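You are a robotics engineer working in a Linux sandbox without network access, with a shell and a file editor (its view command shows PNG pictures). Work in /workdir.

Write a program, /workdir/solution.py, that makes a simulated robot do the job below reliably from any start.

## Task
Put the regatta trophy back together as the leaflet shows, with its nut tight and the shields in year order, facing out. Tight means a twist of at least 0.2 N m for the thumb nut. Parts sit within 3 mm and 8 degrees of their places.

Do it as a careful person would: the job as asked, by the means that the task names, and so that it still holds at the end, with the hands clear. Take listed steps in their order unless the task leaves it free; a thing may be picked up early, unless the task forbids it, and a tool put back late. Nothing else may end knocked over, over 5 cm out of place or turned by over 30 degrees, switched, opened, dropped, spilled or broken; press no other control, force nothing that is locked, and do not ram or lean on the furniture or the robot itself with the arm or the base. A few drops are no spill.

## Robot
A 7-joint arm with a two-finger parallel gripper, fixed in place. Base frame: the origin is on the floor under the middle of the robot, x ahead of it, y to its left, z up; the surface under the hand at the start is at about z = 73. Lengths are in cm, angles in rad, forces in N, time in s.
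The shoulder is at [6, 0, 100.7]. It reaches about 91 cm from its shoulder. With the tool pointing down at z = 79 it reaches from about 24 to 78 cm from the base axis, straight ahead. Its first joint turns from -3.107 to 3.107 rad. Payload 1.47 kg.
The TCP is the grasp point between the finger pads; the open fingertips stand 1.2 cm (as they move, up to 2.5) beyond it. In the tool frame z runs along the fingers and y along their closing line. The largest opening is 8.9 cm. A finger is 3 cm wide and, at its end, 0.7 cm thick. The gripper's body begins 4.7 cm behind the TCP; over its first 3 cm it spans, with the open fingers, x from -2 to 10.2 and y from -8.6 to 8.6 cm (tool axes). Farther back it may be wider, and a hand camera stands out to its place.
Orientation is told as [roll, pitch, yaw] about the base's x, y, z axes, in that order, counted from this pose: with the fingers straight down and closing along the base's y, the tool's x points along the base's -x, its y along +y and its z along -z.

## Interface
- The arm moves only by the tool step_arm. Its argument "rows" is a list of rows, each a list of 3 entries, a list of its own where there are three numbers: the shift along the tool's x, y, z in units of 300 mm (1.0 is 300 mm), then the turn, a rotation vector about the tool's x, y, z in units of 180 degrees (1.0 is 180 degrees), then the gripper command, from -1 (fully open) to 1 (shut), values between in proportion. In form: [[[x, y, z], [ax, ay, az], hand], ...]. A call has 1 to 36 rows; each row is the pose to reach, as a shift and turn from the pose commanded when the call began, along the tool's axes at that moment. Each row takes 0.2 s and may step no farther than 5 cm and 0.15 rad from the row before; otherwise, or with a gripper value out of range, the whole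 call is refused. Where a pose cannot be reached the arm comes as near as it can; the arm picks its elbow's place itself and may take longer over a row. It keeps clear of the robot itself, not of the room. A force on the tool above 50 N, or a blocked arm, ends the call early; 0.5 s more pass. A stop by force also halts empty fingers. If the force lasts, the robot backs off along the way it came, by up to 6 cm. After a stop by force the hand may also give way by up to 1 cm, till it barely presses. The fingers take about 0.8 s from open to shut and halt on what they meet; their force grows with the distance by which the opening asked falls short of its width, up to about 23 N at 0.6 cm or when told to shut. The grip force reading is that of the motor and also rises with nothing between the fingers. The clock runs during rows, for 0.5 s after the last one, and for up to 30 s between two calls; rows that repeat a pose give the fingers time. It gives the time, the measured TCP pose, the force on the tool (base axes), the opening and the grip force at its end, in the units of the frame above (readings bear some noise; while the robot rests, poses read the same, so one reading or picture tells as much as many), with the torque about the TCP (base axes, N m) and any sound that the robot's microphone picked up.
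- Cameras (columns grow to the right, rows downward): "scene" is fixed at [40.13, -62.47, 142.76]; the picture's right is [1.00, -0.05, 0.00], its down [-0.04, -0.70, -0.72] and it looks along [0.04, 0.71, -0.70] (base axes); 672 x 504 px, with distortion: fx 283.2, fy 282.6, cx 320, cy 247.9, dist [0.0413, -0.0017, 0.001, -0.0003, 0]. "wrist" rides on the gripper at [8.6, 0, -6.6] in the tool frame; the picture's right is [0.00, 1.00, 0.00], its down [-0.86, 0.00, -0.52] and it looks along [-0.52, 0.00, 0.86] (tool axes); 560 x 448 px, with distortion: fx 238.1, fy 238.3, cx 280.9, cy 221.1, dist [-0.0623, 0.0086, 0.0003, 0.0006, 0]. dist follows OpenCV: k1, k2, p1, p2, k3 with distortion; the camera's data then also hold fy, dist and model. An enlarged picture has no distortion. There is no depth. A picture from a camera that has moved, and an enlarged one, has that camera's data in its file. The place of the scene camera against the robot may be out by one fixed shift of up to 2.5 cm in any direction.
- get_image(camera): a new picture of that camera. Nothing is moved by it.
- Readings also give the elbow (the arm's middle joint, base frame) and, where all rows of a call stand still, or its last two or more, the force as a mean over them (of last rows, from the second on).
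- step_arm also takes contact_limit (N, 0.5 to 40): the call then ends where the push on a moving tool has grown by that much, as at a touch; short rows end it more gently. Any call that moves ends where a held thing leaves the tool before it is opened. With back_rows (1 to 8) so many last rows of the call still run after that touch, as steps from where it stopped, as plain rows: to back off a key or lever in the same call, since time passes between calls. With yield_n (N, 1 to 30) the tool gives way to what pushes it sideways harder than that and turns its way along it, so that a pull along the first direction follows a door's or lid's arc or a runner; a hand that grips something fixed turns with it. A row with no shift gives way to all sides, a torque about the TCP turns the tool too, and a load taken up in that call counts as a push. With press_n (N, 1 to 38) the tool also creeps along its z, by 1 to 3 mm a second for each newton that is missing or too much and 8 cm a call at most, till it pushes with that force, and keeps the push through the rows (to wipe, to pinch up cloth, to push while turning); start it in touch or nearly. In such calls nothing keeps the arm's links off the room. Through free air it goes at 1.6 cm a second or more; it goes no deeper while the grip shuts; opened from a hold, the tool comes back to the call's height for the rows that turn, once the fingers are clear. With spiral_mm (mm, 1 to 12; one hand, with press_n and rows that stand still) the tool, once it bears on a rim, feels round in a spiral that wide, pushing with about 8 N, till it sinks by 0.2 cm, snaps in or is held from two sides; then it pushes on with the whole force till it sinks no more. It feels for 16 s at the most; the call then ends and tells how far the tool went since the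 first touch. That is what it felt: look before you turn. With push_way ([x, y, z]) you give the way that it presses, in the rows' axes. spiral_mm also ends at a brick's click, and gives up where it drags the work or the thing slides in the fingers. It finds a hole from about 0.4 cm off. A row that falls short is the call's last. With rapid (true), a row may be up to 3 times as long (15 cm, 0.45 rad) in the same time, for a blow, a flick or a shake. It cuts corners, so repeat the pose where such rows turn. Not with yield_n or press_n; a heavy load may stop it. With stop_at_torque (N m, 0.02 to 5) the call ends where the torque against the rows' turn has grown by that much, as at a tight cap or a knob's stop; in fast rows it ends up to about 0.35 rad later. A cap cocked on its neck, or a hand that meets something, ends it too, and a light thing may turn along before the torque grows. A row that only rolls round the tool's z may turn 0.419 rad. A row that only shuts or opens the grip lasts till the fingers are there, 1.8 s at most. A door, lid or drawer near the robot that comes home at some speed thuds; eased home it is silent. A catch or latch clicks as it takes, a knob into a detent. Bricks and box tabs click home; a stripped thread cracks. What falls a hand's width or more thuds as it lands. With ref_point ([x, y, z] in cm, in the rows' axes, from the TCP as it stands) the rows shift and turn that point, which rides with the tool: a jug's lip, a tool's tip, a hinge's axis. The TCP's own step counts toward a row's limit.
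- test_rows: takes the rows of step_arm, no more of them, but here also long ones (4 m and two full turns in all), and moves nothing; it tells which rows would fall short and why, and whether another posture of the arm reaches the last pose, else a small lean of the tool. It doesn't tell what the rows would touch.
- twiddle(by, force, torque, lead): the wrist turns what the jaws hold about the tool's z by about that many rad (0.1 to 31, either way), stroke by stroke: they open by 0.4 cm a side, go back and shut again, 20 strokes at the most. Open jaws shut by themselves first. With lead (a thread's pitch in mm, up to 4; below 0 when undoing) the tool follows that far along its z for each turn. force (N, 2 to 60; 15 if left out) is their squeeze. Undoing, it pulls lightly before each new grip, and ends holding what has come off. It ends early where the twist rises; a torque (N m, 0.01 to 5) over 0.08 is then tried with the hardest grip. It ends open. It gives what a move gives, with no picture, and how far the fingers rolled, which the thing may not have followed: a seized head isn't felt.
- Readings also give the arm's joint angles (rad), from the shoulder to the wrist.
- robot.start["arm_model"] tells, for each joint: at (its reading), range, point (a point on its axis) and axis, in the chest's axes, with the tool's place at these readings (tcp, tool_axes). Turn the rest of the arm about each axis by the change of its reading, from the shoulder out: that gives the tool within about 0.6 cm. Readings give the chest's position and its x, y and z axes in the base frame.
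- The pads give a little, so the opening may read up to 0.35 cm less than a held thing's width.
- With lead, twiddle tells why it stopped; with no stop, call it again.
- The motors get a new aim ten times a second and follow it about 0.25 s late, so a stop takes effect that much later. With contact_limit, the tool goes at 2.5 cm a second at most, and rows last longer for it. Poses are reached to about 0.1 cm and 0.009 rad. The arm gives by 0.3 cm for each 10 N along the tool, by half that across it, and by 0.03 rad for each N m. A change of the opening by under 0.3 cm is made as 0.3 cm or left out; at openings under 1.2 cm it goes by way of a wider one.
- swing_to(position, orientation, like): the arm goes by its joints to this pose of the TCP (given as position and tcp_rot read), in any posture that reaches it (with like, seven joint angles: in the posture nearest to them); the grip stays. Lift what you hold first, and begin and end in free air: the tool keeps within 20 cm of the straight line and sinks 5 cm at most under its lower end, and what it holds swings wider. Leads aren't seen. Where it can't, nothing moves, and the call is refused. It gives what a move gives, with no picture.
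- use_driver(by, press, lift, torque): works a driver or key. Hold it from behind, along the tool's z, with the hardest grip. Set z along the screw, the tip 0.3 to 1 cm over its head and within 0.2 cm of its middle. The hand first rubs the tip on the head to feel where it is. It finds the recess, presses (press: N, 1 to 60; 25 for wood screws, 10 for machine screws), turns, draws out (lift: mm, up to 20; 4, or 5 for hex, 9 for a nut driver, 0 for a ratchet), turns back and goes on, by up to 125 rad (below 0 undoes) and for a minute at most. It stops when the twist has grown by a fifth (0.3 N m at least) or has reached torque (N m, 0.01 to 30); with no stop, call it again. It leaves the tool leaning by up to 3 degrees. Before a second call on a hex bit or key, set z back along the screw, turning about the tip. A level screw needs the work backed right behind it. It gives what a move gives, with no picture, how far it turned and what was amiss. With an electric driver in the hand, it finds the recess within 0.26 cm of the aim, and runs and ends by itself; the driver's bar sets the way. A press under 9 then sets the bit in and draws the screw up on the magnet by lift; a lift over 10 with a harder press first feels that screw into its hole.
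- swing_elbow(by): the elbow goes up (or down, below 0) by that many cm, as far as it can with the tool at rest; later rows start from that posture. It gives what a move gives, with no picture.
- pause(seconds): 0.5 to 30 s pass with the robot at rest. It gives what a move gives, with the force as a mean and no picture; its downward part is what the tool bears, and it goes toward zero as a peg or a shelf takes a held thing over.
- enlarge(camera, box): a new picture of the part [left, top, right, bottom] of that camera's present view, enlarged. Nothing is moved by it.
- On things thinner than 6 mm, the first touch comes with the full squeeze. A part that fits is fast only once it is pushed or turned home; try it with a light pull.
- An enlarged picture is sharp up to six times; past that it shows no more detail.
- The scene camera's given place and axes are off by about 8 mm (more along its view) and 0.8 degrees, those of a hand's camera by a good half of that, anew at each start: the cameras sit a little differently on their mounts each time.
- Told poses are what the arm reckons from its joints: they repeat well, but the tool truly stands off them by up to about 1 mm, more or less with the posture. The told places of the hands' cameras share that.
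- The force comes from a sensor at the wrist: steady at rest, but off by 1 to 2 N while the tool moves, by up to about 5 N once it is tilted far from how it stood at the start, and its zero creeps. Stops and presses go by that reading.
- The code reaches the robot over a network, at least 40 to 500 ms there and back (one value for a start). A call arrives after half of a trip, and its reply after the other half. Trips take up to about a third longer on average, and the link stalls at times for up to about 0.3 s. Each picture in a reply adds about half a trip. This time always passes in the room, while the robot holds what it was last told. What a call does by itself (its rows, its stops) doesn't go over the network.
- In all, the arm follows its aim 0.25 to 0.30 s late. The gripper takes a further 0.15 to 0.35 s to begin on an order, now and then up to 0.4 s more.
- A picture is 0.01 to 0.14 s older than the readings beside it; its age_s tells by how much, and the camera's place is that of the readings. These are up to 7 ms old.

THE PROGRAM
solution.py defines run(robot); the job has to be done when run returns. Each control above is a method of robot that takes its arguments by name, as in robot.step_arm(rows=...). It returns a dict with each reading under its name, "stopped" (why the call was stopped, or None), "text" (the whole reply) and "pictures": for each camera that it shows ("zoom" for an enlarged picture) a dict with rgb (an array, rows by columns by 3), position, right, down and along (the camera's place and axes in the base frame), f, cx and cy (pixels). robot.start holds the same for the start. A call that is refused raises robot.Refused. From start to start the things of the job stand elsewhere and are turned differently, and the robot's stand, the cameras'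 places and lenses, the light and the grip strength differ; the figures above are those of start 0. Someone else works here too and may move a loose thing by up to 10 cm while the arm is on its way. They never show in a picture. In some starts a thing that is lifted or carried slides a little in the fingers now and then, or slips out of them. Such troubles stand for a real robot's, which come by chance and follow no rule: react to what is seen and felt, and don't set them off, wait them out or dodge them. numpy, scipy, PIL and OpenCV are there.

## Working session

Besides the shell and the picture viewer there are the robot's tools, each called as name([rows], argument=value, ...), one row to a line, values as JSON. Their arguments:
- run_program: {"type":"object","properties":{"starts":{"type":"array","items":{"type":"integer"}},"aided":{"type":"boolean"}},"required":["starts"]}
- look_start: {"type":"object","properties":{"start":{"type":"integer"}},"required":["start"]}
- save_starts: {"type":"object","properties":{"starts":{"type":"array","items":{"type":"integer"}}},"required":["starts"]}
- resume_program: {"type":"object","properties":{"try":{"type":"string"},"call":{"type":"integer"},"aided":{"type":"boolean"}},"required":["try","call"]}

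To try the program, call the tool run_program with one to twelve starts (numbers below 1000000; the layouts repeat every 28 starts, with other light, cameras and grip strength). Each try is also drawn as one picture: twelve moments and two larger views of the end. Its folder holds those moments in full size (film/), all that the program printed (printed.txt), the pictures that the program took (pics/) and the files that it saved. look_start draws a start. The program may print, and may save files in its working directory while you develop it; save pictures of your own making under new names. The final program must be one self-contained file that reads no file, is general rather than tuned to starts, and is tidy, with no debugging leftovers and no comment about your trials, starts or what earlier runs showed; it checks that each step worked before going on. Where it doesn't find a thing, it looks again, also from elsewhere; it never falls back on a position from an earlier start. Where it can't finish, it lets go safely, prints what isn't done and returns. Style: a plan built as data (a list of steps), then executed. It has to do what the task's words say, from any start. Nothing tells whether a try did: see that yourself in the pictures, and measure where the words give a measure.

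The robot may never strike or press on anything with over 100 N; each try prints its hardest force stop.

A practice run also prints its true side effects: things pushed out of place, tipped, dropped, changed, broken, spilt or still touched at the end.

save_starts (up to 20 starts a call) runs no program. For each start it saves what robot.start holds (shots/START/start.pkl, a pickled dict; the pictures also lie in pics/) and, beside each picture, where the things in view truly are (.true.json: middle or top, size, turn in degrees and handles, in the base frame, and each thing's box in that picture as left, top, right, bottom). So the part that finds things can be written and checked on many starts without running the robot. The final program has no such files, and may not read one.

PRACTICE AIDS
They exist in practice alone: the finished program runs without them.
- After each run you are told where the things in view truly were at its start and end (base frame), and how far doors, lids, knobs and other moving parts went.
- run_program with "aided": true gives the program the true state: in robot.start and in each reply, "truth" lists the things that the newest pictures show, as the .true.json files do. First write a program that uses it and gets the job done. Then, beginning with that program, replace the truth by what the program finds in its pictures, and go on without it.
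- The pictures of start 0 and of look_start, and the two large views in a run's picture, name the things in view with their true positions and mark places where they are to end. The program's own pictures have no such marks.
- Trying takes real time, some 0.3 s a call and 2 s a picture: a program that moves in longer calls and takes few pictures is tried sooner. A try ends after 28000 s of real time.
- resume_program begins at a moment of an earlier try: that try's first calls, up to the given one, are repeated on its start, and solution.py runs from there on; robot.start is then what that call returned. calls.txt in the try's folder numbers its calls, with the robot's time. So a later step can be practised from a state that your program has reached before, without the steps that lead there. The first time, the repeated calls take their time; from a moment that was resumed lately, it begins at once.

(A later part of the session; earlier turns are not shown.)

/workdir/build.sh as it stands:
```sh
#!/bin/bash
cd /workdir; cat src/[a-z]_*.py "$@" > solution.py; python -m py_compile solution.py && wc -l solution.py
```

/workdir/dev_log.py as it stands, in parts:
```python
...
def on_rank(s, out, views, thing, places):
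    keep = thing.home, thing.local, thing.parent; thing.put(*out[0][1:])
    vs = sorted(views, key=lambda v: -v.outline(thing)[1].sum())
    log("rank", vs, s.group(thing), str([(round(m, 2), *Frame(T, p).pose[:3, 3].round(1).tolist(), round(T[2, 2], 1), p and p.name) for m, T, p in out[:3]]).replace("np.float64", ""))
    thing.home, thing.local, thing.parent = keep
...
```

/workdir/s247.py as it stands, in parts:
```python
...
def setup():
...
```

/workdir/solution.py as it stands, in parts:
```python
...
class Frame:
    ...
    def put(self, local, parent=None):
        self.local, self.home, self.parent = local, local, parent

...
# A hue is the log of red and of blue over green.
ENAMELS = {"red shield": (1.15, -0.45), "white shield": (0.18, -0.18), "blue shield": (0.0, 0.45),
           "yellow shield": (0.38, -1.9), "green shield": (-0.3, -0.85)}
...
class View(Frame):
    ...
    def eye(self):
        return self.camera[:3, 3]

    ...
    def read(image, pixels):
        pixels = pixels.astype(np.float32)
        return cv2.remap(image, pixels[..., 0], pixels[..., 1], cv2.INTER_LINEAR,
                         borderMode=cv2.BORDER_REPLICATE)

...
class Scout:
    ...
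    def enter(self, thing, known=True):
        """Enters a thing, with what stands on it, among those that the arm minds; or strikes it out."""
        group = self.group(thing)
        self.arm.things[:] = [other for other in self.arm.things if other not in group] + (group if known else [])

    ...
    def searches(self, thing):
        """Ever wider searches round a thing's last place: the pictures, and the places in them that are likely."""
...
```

```bash
cd /workdir; cut -c1-230 runs/039_start247/printed.txt | sed 's/np.float64//g' | grep -v '^ *$' | head -110
```

```text
lost at [ 58.156   5.74  101.305]
  001_rank_rudder c 9 [0.51] [(0.51, 61.9, 17.5, 77.1, (0.1), None), (0.5, 62.8, 11.7, 77.1, (0.1), None), (0.5, 62.3, 8.3, 77.1, (0.1), None)] true-off [ 0.3 -9.7 -1.3] [(75.5, 26)]
  002_rank_rudder c 27 [0.38] [(0.41, 62.8, 14.6, 77.1, (0.1), None), (0.36, 62.1, 17.7, 77.1, (0.1), None), (0.34, 62.9, 12.8, 77.1, (0.1), None)] true-off [-0.5 -9.3 -1.3] [(75.5, 26)]
  003_rank_rudder c 27 [0.39] [(0.42, 62.8, 14.6, 77.1, (0.1), None), (0.41, 62.8, 14.6, 76.9, (0.1), None), (0.4, 62.8, 14.6, 76.9, (0.1), None)] true-off [-0.5 -9.3 -1.3] [(75.5, 26)]
  004_rank_rudder c 27 [0.39] [(0.42, 62.8, 14.6, 77.1, (0.1), None), (0.4, 62.8, 14.6, 76.7, (0.0), None), (0.4, 62.9, 14.6, 76.9, (0.1), None)] true-off [-0.5 -9.3 -1.3] [(75.5, 26)]
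  005_rank_rudder c 45 [0.42] [(0.4, 62.5, 8.2, 77.1, (0.1), None), (0.37, 62.9, 11.8, 77.1, (0.1), None)] true-off [-0.3 -3.  -1.3] [(75.5, 26)]
  006_rank_rudder c 45 [0.43] [(0.43, 62.5, 8.1, 76.9, (0.0), None), (0.43, 62.5, 8.1, 76.9, (0.1), None), (0.42, 62.4, 8.3, 76.9, (0.1), None)] true-off [-0.3 -2.9 -1.7] [(75.5, 26)]
  007_rank_rudder c 45 [0.43] [(0.43, 62.5, 8.1, 76.8, (-0.0), None), (0.42, 62.5, 8.1, 76.8, (-0.0), None), (0.41, 62.5, 8.2, 76.7, (-0.1), None)] true-off [-0.3 -2.9 -1.7] [(75.5, 26)]
  008_rank_rudder c 63 [0.21] [(0.22, 32.6, -1.5, 75.6, (0.1), None)] true-off [27.1  9.2  0.2] [(75.5, 26)]
  009_rank_rudder c 63 [0.23] [(0.23, 32.6, -1.6, 75.4, (0.1), None), (0.22, 32.6, -1.6, 75.4, (0.2), None), (0.22, 32.6, -1.5, 75.6, (0.1), None)] true-off [27.1  9.3  0.1] [(75.5, 26)]
  010_rank_rudder c 63 [0.23] [(0.23, 32.6, -1.6, 75.3, (0.1), None), (0.23, 32.6, -1.6, 75.2, (0.0), None), (0.23, 32.6, -1.6, 75.2, (0.0), None)] true-off [27.1  9.2  0.1] [(75.5, 26)]
  single_out rudder False [33.9 -2.7 75.4] [-0.16 -0.99  0.05] merit 0.25 cpu 21
  011_rank_rudder c 75 [0.41] [(0.48, 32.7, -1.3, 75.6, (0.1), None), (0.48, 66.9, 2.7, 73.6, (0.1), None), (0.48, 66.9, 4.3, 73.6, (0.1), None)] true-off [27.1  9.1  0.2] [(75.5, 26)]
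  012_rank_rudder c 93 [0.23] [(0.23, 37.1, -6.2, 75.4, (0.1), None), (0.22, 32.6, -1.5, 75.6, (0.1), None), (0.18, 37.2, -6.2, 76.4, (-1.0), None)] true-off [23.9 11.4 -1. ] [(75.5, 26)]
  013_rank_rudder c 93 [0.18] [(0.18, 37.6, -6.3, 75.9, (0.1), None), (0.18, 37.6, -6.2, 75.8, (0.1), None), (0.17, 37.1, -6.2, 75.1, (0.0), None)] true-off [22.2 11.4 -0.2] [(75.5, 26)]
  014_rank_rudder c 93 [0.16] [(0.17, 37.6, -6.3, 75.9, (0.1), None), (0.17, 37.8, -6.4, 75.5, (0.1), None), (0.15, 37.7, -6.3, 75.5, (0.0), None)] true-off [22.2 11.5 -0. ] [(75.5, 26)]
  015_rank_rudder c 123 [0.37] [(0.37, 66.9, 2.2, 73.6, (0.1), None), (0.36, 67.0, 2.6, 73.6, (0.1), None), (0.35, 67.0, 4.3, 73.6, (0.1), None)] true-off [-7.1  5.5  2.2] [(75.5, 26)]
  016_rank_rudder c 123 [0.53] [(0.53, 67.2, 2.1, 74.0, (-0.0), None), ((0.51), 67.2, 2.1, 73.7, (0.1), None), (0.45, 66.9, 2.1, 74.0, (-0.0), None)] true-off [-7.4  5.6  1.9] [(75.5, 26)]
  017_rank_rudder c 123 [0.51] [(0.51, 67.2, 2.0, 74.2, (-0.1), None), (0.51, 67.2, 2.0, 74.2, (-0.1), None), (0.51, 67.2, 2.0, 74.2, (-0.2), None)] true-off [-7.5  5.6  1.3] [(75.5, 26)]
  018_rank_rudder c 146 [0.33] [(0.33, 66.3, -0.3, 76.9, (1.0), None), (0.32, 66.3, -5.4, 77.0, (1.0), None), (0.28, 66.3, -3.0, 76.8, (1.0), None)] true-off [-5.4  8.  -0.2] [(75.5, 26)]
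  019_rank_rudder c 146 [0.4] [(0.4, 66.5, -0.3, 76.9, (1.0), None), (0.38, 66.5, -0.2, 76.8, (1.0), None), (0.35, 66.4, -0.2, 76.8, (1.0), None)] true-off [-5.6  8.  -0.1] [(75.5, 26)]
  020_rank_rudder c 146 [0.4] [(0.4, 66.5, -0.2, 76.9, (1.0), None), (0.4, 66.6, -0.4, 77.0, (1.0), None), (0.39, 66.6, -0.3, 76.9, (1.0), None)] true-off [-5.7  7.8 -0. ] [(75.5, 26)]
  single_out rudder False [66.7 -1.4 75.6] [0.09 0.02 1.  ] merit 0.4 cpu 57
  021_rank_rudder c 146 [0.63] [(0.63, 62.3, 6.9, 76.8, (0.9), None), (0.56, 62.1, 6.9, 76.7, (0.9), None), (0.53, 62.3, 6.9, 76.8, (0.9), None)] true-off [-0.   0.2 -0.3] [(75.5, 26)]
  022_rank_rudder c 168 [0.62] [(0.62, 62.3, 7.0, 76.8, (0.9), None), (0.62, 62.3, 7.0, 76.8, (0.9), None), (0.57, 62.3, 7.0, 76.8, (0.9), None)] true-off [-0.   0.1 -0.2] [(75.5, 26)]
  023_rank_rudder c 168 [0.72] [(0.72, 62.3, 7.0, 76.8, (0.9), None), (0.67, 62.3, 7.1, 76.8, (0.9), None), (0.6, 62.4, 7.1, 76.7, (0.9), None)] true-off [-0.  -0.  -0.2] [(75.5, 26)]
  024_rank_rudder c 168 [0.72] [(0.72, 62.3, 7.1, 76.8, (0.9), None), (0.69, 62.3, 7.1, 76.8, (0.9), None), (0.68, 62.3, 7.1, 76.8, (0.9), None)] true-off [-0.  -0.  -0.2] [(75.5, 26)]
  single_out rudder True [61.   6.5 75.7] [-0.01 -0.45  0.89] merit 0.73 cpu 202
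rudder c 168 t 1386.5 cpu 202
  grip w 4.7 lean -4 cost 0.5 rise 6.0 [0.1 0.4 0.  1.8 0.1 0.9 1.5]
  025_conf_rudder c 175 [0.79]  true-off [-0.   0.  -0.2]
  026_conf_rudder c 178 [0.86]  true-off [-0.   0.  -0.2]
   MOVED rudder [61.0, 6.5, 75.5] [60.0, 6.5, 75.6] -2.0 -7.0 31 call 179
the rudder is not between the fingers; trying again
  027_rank_rudder c 189 [0.49] [(0.52, 62.7, 14.5, 77.1, (0.1), None), (0.48, 62.7, 17.3, 77.1, (0.1), None), (0.42, 55.1, -10.1, 78.0, (0.1), None)] true-off [-1.5 -9.3 -1.3] [(75.5, 26)]
  028_rank_rudder c 211 [0.35] [(0.38, 62.8, 14.6, 77.1, (0.1), None), (0.34, 62.7, 17.4, 77.1, (0.1), None)] true-off [-1.6 -9.3 -1.3] [(75.5, 26)]
  029_rank_rudder c 211 [0.35] [(0.38, 62.8, 14.6, 77.1, (0.1), None), (0.38, 62.8, 14.6, 76.9, (0.1), None), (0.38, 62.8, 14.6, 76.9, (0.1), None)] true-off [-1.6 -9.3 -1.3] [(75.5, 26)]
  030_rank_rudder c 211 [0.36] [(0.38, 62.8, 14.6, 77.1, (0.1), None), (0.36, 62.8, 14.6, 76.8, (0.1), None), (0.36, 62.8, 14.6, 76.7, (0.0), None)] true-off [-1.6 -9.3 -1.3] [(75.5, 26)]
  031_rank_rudder c 231 [0.28] [(0.3, 55.0, -10.1, 78.0, (0.1), None)] true-off [ 6.3 17.5 -2.2] [(75.5, 26)]
  032_rank_rudder c 231 [0.31] [(0.31, 55.0, -10.1, 77.9, (0.0), None), (0.3, 55.0, -10.1, 78.0, (0.1), None), (0.29, 55.0, -10.1, 77.8, (-0.0), None)] true-off [ 6.4 17.6 -2.2] [(75.5, 26)]
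  033_rank_rudder c 231 [0.3] [(0.3, 55.0, -10.2, 77.9, (0.2), None), (0.3, 55.0, -10.1, 77.7, (-0.0), None), (0.3, 55.0, -10.1, 77.7, (-0.0), None)] true-off [ 6.4 17.6 -2. ] [(75.5, 26)]
  single_out rudder False [ 53.5 -11.1  77.5] [ 0.14 -0.98  0.15] merit 0.32 cpu 218
  034_rank_rudder c 246 [0.5] [(0.5, 67.0, -0.8, 73.6, (0.1), None), (0.49, 44.8, 17.6, 77.5, (0.0), None), (0.48, 66.9, 2.4, 73.6, (0.1), None)] true-off [-8.3  6.   2.2] [(75.5, 26)]
  035_rank_rudder c 271 [0.42] [(0.42, 66.5, -2.7, 73.8, (-0.0), None), (0.42, 66.3, -1.1, 75.3, (0.5), None), (0.41, 66.4, -2.9, 75.4, (0.5), None)] true-off [-6.4  8.   0.4] [(75.5, 26)]
  036_rank_rudder c 271 [0.5] [(0.5, 66.7, -2.7, 73.7, (-0.1), None), (0.47, 66.7, -2.7, 73.7, (-0.0), None), (0.46, 66.7, -2.6, 73.8, (0.0), None)] true-off [-7.   8.   0.5] [(75.5, 26)]
  037_rank_rudder c 271 [0.57] [(0.57, 66.6, -2.8, 73.8, (-0.0), None), (0.52, 66.9, -2.7, 73.7, (-0.1), None), (0.52, 66.7, -2.7, 73.6, (-0.1), None)] true-off [-7.   8.1  0.4] [(75.5, 26)]
  038_rank_rudder c 296 [0.29] [(0.29, 46.5, 17.8, 77.3, (0.1), None), (0.28, 46.2, 17.6, 77.4, (-0.0), None), (0.26, 44.8, 17.7, 77.6, (0.0), None)] true-off [ 14.7 -11.   -2.9] [(75.5, 26)]
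  039_rank_rudder c 296 [0.32] [(0.32, 46.7, 17.5, 76.7, (0.2), None), (0.28, 46.6, 17.8, 77.1, (0.2), None), (0.27, 46.6, 17.8, 76.9, (0.2), None)] true-off [ 14.7 -11.3  -2.2] [(75.5, 26)]
  040_rank_rudder c 296 [0.3] [(-0.1, 46.7, 17.4, 76.6, (0.2), None), (-0.1, 46.6, 17.5, 76.6, (0.3), None), (-0.11, 46.7, 17.3, 76.5, (0.2), None)] true-off [ 14.7 -11.4  -1.9] [(75.5, 26)]
  041_rank_rudder c 313 [0.4] [(0.41, 62.5, 8.2, 77.1, (0.1), None), (0.39, 66.5, 10.8, 76.8, (1.0), None)] true-off [-1.5 -3.1 -1.3] [(75.5, 26)]
  042_rank_rudder c 313 [0.43] [(0.43, 62.5, 8.3, 76.9, (-0.0), None), (0.42, 62.5, 8.3, 76.9, (-0.0), None), (0.42, 62.5, 8.2, 77.0, (-0.0), None)] true-off [-1.4 -2.9 -2.1] [(75.5, 26)]
  043_rank_rudder c 313 [0.45] [(0.45, 62.4, 8.3, 76.7, (-0.2), None), (0.45, 62.4, 8.3, 76.8, (-0.1), None), (0.45, 62.4, 8.3, 76.8, (-0.0), None)] true-off [-1.4 -2.9 -2. ] [(75.5, 26)]
  single_out rudder False [61.3  9.4 77.6] [-0.47 -0.87 -0.18] merit 0.46 cpu 258
  044_rank_rudder c 313 [0.56] [(0.56, 61.3, 6.8, 76.7, (0.9), None), (0.52, 61.3, 6.7, 76.8, (0.9), None), (0.51, 53.0, 6.3, 76.9, (1.0), None)] true-off [-2.6  0.2 -0. ] [(75.5, 26)]
  045_rank_rudder c 333 [0.53] [(0.54, 61.3, 6.9, 76.7, (0.9), None), (0.54, 61.3, 6.9, 76.7, (0.9), None), (0.44, 61.2, 6.1, 74.5, (-1.0), None)] true-off [-0.   0.3 -0.3] [(75.5, 26)]
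  046_rank_rudder c 333 [0.71] [(0.73, 61.3, 6.9, 76.8, (0.9), None), (0.67, 61.3, 6.9, 76.8, (0.9), None), (0.61, 61.3, 6.9, 76.8, (0.9), None)] true-off [-0.1 -0.  -0.2] [(75.5, 26)]
  047_rank_rudder c 333 [0.71] [(0.72, 61.3, 6.9, 76.8, (0.9), None), (0.67, 61.3, 7.0, 76.8, (0.9), None), (0.67, 61.3, 6.9, 76.8, (0.9), None)] true-off [-0.1 -0.  -0.2] [(75.5, 26)]
  single_out rudder True [60.   6.5 75.7] [-0.   -0.45  0.89] merit 0.71 cpu 407
rudder c 333 t 1753.5 cpu 407
  grip w 4.7 lean 33 cost 1.29 rise 6.0 [-0.1  0.5  0.   1.9  0.7  1.  -2.1]
  048_conf_rudder c 340 [0.78]  true-off [-0.1 -0.  -0.2]
  049_conf_rudder c 343 [0.79]  true-off [-0.1 -0.  -0.2]
   MOVED rudder [59.9, 6.5, 75.5] [58.9, 6.7, 76.1] -7.0 -4.0 26 call 344
    step_arm c 344 [60.3, 5.36, 78.68] [0.4, -1.6, 0.6] w 2.31  stopped in row 3: the held thing left the tool; the commanded pose is  
the rudder is not between the fingers; trying again
   MOVED rudder [58.9, 6.7, 76.1] [58.2, 6.6, 75.9] -4.0 -4.0 27 call 345
   MOVED rudder [58.2, 6.6, 75.9] [58.1, 6.4, 75.5] -4.0 -1.0 26 call 346
  050_rank_rudder c 355 [0.6] [(0.61, 66.9, 0.1, 73.6, (0.1), None), (0.53, 62.8, 14.6, 77.1, (0.1), None), (0.44, 62.2, 14.1, 77.1, (0.1), None)] true-off [-10.    7.5   2.2] [(75.5, 26)]
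  051_rank_rudder c 386 [0.37] [(0.37, 67.0, 0.3, 73.6, (0.1), None)] true-off [-10.1   7.3   2.2] [(75.5, 26)]
  052_rank_rudder c 386 [0.51] [((0.51), 67.2, 0.4, 73.9, (0.0), None), (0.44, 66.9, 0.4, 73.9, (0.0), None), (0.43, 67.1, 0.4, 73.7, (-0.0), None)] true-off [-10.3   7.2   2.2] [(75.5, 26)]
  053_rank_rudder c 386 [0.57] [(0.57, 67.3, 0.4, 74.3, (0.1), None), (0.55, 67.2, 0.3, 74.0, (-0.1), None), (0.55, 67.4, 0.4, 73.9, (-0.1), None)] true-off [-10.4   7.2   1.7] [(75.5, 26)]
  054_rank_rudder c 408 [0.35] [(0.38, 62.8, 14.6, 77.1, (0.1), None), (0.37, 62.1, 17.6, 77.1, (0.1), None), (0.35, 62.7, 17.4, 77.1, (0.1), None)] true-off [-3.4 -9.4 -1.3] [(75.5, 26)]
  055_rank_rudder c 408 [0.39] [(0.39, 62.8, 14.6, 76.9, (0.1), None), (0.38, 62.8, 14.6, 77.1, (0.1), None), (0.37, 62.8, 14.6, 76.9, (0.1), None)] true-off [-3.4 -9.4 -1. ] [(75.5, 26)]
  056_rank_rudder c 408 [0.37] [(0.37, 62.8, 14.6, 76.7, (0.1), None), (0.37, 62.7, 14.6, 76.6, (0.0), None), (0.36, 62.8, 14.6, 76.6, (0.0), None)] true-off [-3.4 -9.4 -1.2] [(75.5, 26)]
  057_rank_rudder c 425 [0.38] [(0.39, 62.4, 8.2, 77.1, (0.1), None)] true-off [-3.  -3.  -1.3] [(75.5, 26)]
  058_rank_rudder c 425 [0.43] [(0.43, 62.4, 8.2, 77.0, (-0.1), None), (0.42, 62.5, 8.3, 76.7, (0.0), None), (0.41, 62.4, 8.2, 77.1, (0.1), None)] true-off [-3.  -3.  -1.2] [(75.5, 26)]
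  059_rank_rudder c 425 [0.46] [(0.46, 62.4, 8.3, 77.1, (-0.2), None), (0.45, 62.3, 8.3, 77.0, (-0.2), None), (0.43, 62.4, 8.3, 77.2, (-0.1), None)] true-off [-3.  -3.  -1.5] [(75.5, 26)]
  single_out rudder False [61.1  9.4 77. ] [ 0.24 -0.95 -0.19] merit 0.46 cpu 430
  060_rank_rudder c 440 [0.48] [(0.58, 66.8, 24.2, 73.6, (0.1), None), (0.51, 66.9, -0.2, 73.6, (0.1), None), (0.51, 67.0, -2.2, 73.6, (0.1), None)] true-off [-10.  -16.6   2.2] [(75.5, 26)]
  061_rank_rudder c 463 [0.31] [(0.37, 66.9, 24.2, 73.6, (0.1), None)] true-off [-10.  -16.6   2.2] [(75.5, 26)]
  062_rank_rudder c 463 [0.41] [(0.41, 67.0, 24.2, 73.6, (-0.0), None), (0.4, 67.0, 24.4, 73.8, (0.0), None), (0.4, 67.0, 24.2, 73.6, (-0.0), None)] true-off [-10.1 -16.5   1.5] [(75.5, 26)]
  063_rank_rudder c 463 [0.45] [(0.45, 67.1, 24.2, 73.4, (0.2), None), (0.41, 67.0, 24.1, 73.5, (0.0), None), (0.4, 67.0, 24.2, 73.6, (-0.0), None)] true-off [-10.2 -16.6   2. ] [(75.5, 26)]
  064_rank_rudder c 495 [0.46] [(0.46, 66.3, -4.8, 77.1, (1.0), None), (0.41, 66.3, -2.6, 75.4, (0.5), None), (0.4, 66.3, -1.4, 75.3, (0.5), None)] true-off [-8.3  9.9 -0.4] [(75.5, 26)]
  065_rank_rudder c 495 [0.45] [(0.45, 66.3, -4.8, 77.2, (1.0), None), (0.43, 66.4, -4.8, 77.1, (1.0), None), (0.39, 66.4, -4.8, 77.1, (1.0), None)] true-off [-8.3  9.9 -0.5] [(75.5, 26)]
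  066_rank_rudder c 495 [0.46] [(0.46, 66.3, -5.0, 77.2, (1.0), None), (0.45, 66.3, -4.9, 77.2, (1.0), None), (0.44, 66.3, -4.9, 77.2, (1.0), None)] true-off [-8.4 10.  -0.6] [(75.5, 26)]
  067_rank_rudder c 513 [0.2] [(0.2, 37.3, -4.9, 75.6, (0.0), None), (0.2, 37.3, -4.7, 75.6, (-0.0), None), (0.17, 37.1, -1.2, 75.6, (0.1), None)] true-off [20.8 10.  -1.4] [(75.5, 26)]
  068_rank_rudder c 513 [0.25] [(0.25, 37.3, -4.8, 75.5, (-0.1), None), (0.23, 37.4, -4.8, 75.6, (-0.0), None), (0.23, 37.1, -5.1, 75.2, (0.2), None)] true-off [20.  10.  -1.1] [(75.5, 26)]
  069_rank_rudder c 513 [0.25] [(0.25, 37.3, -4.7, 75.4, (-0.1), None), (0.21, 37.2, -4.7, 75.3, (-0.1), None), (0.2, 37.1, -4.7, 75.3, (-0.1), None)] true-off [20.  10.  -1.1] [(75.5, 26)]
  single_out rudder False [38.1 -3.6 76.5] [-0.77 -0.63 -0.1 ] merit 0.25 cpu 469
  070_rank_rudder c 513 [0.56] [(0.58, 59.3, 6.8, 76.7, (0.9), None), (0.56, 59.3, 6.8, 76.7, (0.9), None), (0.5, 59.4, 6.6, 76.9, (1.0), None)] true-off [-2.5  0.1 -0.1] [(75.5, 26)]
  071_rank_rudder c 530 [0.62] [(0.62, 59.4, 6.9, 76.7, (0.9), None), (0.59, 59.4, 6.9, 76.8, (0.9), None), (0.47, 57.5, 6.6, 76.9, (1.0), None)] true-off [ 0.   0.2 -0.2] [(75.5, 26)]
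  072_rank_rudder c 530 [0.71] [(0.71, 59.4, 6.9, 76.8, (0.9), None), (0.69, 59.4, 6.9, 76.8, (0.9), None), (0.63, 59.4, 6.9, 76.7, (0.9), None)] true-off [ 0.   0.1 -0.3] [(75.5, 26)]
  073_rank_rudder c 530 [0.71] [(0.71, 59.4, 6.9, 76.8, (0.9), None), (0.71, 59.4, 6.9, 76.8, (0.9), None), (0.71, 59.4, 6.9, 76.7, (0.9), None)] true-off [ 0.   0.1 -0.3] [(75.5, 26)]
  single_out rudder True [58.1  6.3 75.8] [-0.03 -0.45  0.89] merit 0.71 cpu 619
rudder c 530 t 2184.2 cpu 619
  grip w 1.6 lean 33 cost 0.87 rise 7.5 [-0.1  0.5  0.   1.8  0.6  1.1 -2.2]
  074_conf_rudder c 537 [0.72]  true-off [-0.   0.1 -0.3]
    step_arm c 540 [59.95, 3.72, 75.96] [0.0, 0.2, 0.9] w 2.52  stopped in row 5: the force on the tool changed by as much as was aske 
  075_conf_rudder c 542 [0.74]  true-off [-0.   0.1 -0.3]
  076_held_rudder c 545 [0.76] [-0.13  0.19  0.2 ] [ 2.2  0.1 -0.5] w1.64 true-off [-0.1  0.   0.1]
  spot None [36.9 38.9 73.6] 0.1 short 0.0 lean -26 cost 0.56 rise 4.5 [0.8 0.5 0.  1.8 0.3 1.2 0.6]
  077_held_rudder c 551 [0.77] [-0.06  0.16  0.09] [2.3 0.5 0. ] w1.64 true-off [ 0.  -0.  -0.2]
    step_arm c 552 [34.72, 39.09, 76.12] [-0.1, 0.3, 0.3] w 1.64  stopped in row 21: the force on the tool changed by as much as was ask 
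  078_conf_rudder c 555 [0.64]  true-off [0.1 0.  0.1]
rudder c 555 t 2264.7 cpu 641
  grip w 4.7 lean 55 cost 1.01 rise 4.5 [ 0.6  1.   0.   1.1  0.5  1.8 -2.6]
  079_conf_rudder c 563 [0.74]  true-off [ 0.1 -0.   0.1]
    step_arm c 565 [39.09, 40.22, 75.51] [-0.3, 0.0, 0.8] w 5.6  stopped in row 26: the force on the tool changed by as much as was ask 
  080_conf_rudder c 567 [0.71]  true-off [0.1 0.  0.1]
  081_held_rudder c 570 [0.71] [-0.23 -0.1   0.21] [-1.5  0.9 -1.2] w4.68 true-off [0.1 0.1 0.3]
```

```bash
cd /workdir; ./build.sh; awk 'length>120' solution.py; grep -nE "pickle|open\(|DEV|truth|imwrite|KNOWN" solution.py; cut -c1-200 runs/039_start247/printed.txt | grep -v '^ *$' | grep -vE "_rank_|_conf_|_held_" | tail -22
cat > t73.py <<'EOF'
from s247 import *
job,view=setup(); s=job.scout; th=job.things
close=[view(n) for n in (542,546,607,611,619)]; wide=[view(n) for n in (787,790,793,796,799,802,805)]
s.eye.look_round=lambda *a,aslant=False,**k: list(close[2:] if aslant else close[:2]); s.eye.sweep=lambda *a: list(wide)
for name in ('block','column','red shield','hull'):
    t=th[name]; keep=t.local,t.parent; at=t.middle; s.enter(t,not t.kind.grips); t0=time.time(); out=[]
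    for vs,pl in islice(s.searches(t),4): out.append((len(vs),len(pl)))
    t.put(*keep); s.enter(t); print(name,out,round(time.time()-t0))
EOF
timeout 500 python t73.py; python - <<'EOF'
import ast,re
src=open('/workdir/solution.py').read(); tree=ast.parse(src)
names={n.name for n in ast.walk(tree) if isinstance(n,(ast.FunctionDef,ast.ClassDef))}|{t.id for n in tree.body if isinstance(n,ast.Assign) for x in n.targets for t in ast.walk(x) if isinstance(t,ast.Name)}|{a.asname or a.name for n in tree.body if isinstance(n,(ast.Import,ast.ImportFrom)) for a in n.names}
print('unused:',[n for n in names if len(re.findall(r'\b'+re.escape(n)+r'\b',src))<2])
EOF
```

```text
1971 solution.py
    step_arm c 552 [34.72, 39.09, 76.12] [-0.1, 0.3, 0.3] w 1.64  stopped in row 21: the force on the tool changed by as much as was ask 
rudder c 555 t 2264.7 cpu 641
  grip w 4.7 lean 55 cost 1.01 rise 4.5 [ 0.6  1.   0.   1.1  0.5  1.8 -2.6]
    step_arm c 565 [39.09, 40.22, 75.51] [-0.3, 0.0, 0.8] w 5.6  stopped in row 26: the force on the tool changed by as much as was ask 
  spot hull [7.6 0.  2.6] 1.0 short 0.6 lean -32 cost 0.76 rise 6.0 [-0.   0.3  0.   1.7  0.6  1.2  1.2]
    step_arm c 582 [59.12, 11.3, 92.39] [0.0, 0.3, 0.8] w 4.68  stopped in row 16: the force on the tool changed by as much as was ask 
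    step_arm c 583 [58.96, 11.55, 89.05] [0.4, -0.1, 1.0] w 4.68 spiral stopped in row 3: it sank and bears again, or is held from two sides;  
   inserted [0.02 0.06 0.55] [-1.4, -1.8, 1.4]
   MOVED rudder [58.9, 13.3, 85.6] [58.9, 13.4, 85.0] 6.0 4.0 0 call 585
mainsail c 587 t 2335.4 cpu 648
  grip w 0.3 lean -2 cost 0.06 rise 9.0 [-0.3  0.1  0.   1.9  0.   1.1  1.5]
   centre [ 8.71 -0.03 -6.78] bias [ 0.01 -0.06 -0.01]
  spot hull [-2.9  0.   2.6] 1.0 short 0.0 lean 0 cost 0.01 rise 9.0 [ 0.3 -0.   0.   1.8 -0.   1.3  0.2]
   inserted [-0.09 -0.05  0.04] [-3.3, 0.0, 0.9]
jib c 612 t 2385.0 cpu 656
  grip w 0.3 lean 0 cost 0.03 rise 9.0 [-0.5  0.2  0.   1.9 -0.   1.   1.2]
   centre [ 8.71 -0.02 -6.78] bias [ 0.   -0.05 -0.02]
  spot hull [-6.   0.   2.6] 1.0 short 0.6 lean 1 cost 0.48 rise 13.5 [ 0.3 -0.2  0.   1.9 -0.   1.4  0.3]
   inserted [-0.13  0.01  0.69] [-3.6, 0.1, 1.4]
   MOVED jib sail [45.7, 12.7, 90.9] [45.5, 12.7, 90.1] 3.0 2.0 0 call 638
[]
END c 647 t 2452.5 cpu 666
block [(2, 8), (7, 8), (7, 8), (7, 8)] 9
column [(2, 40), (5, 40), (5, 303), (7, 40)] 8
red shield [(2, 40), (5, 160), (5, 1320), (7, 160)] 53
hull [(2, 17), (5, 17), (5, 156), (7, 17)] 40
unused: []
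```

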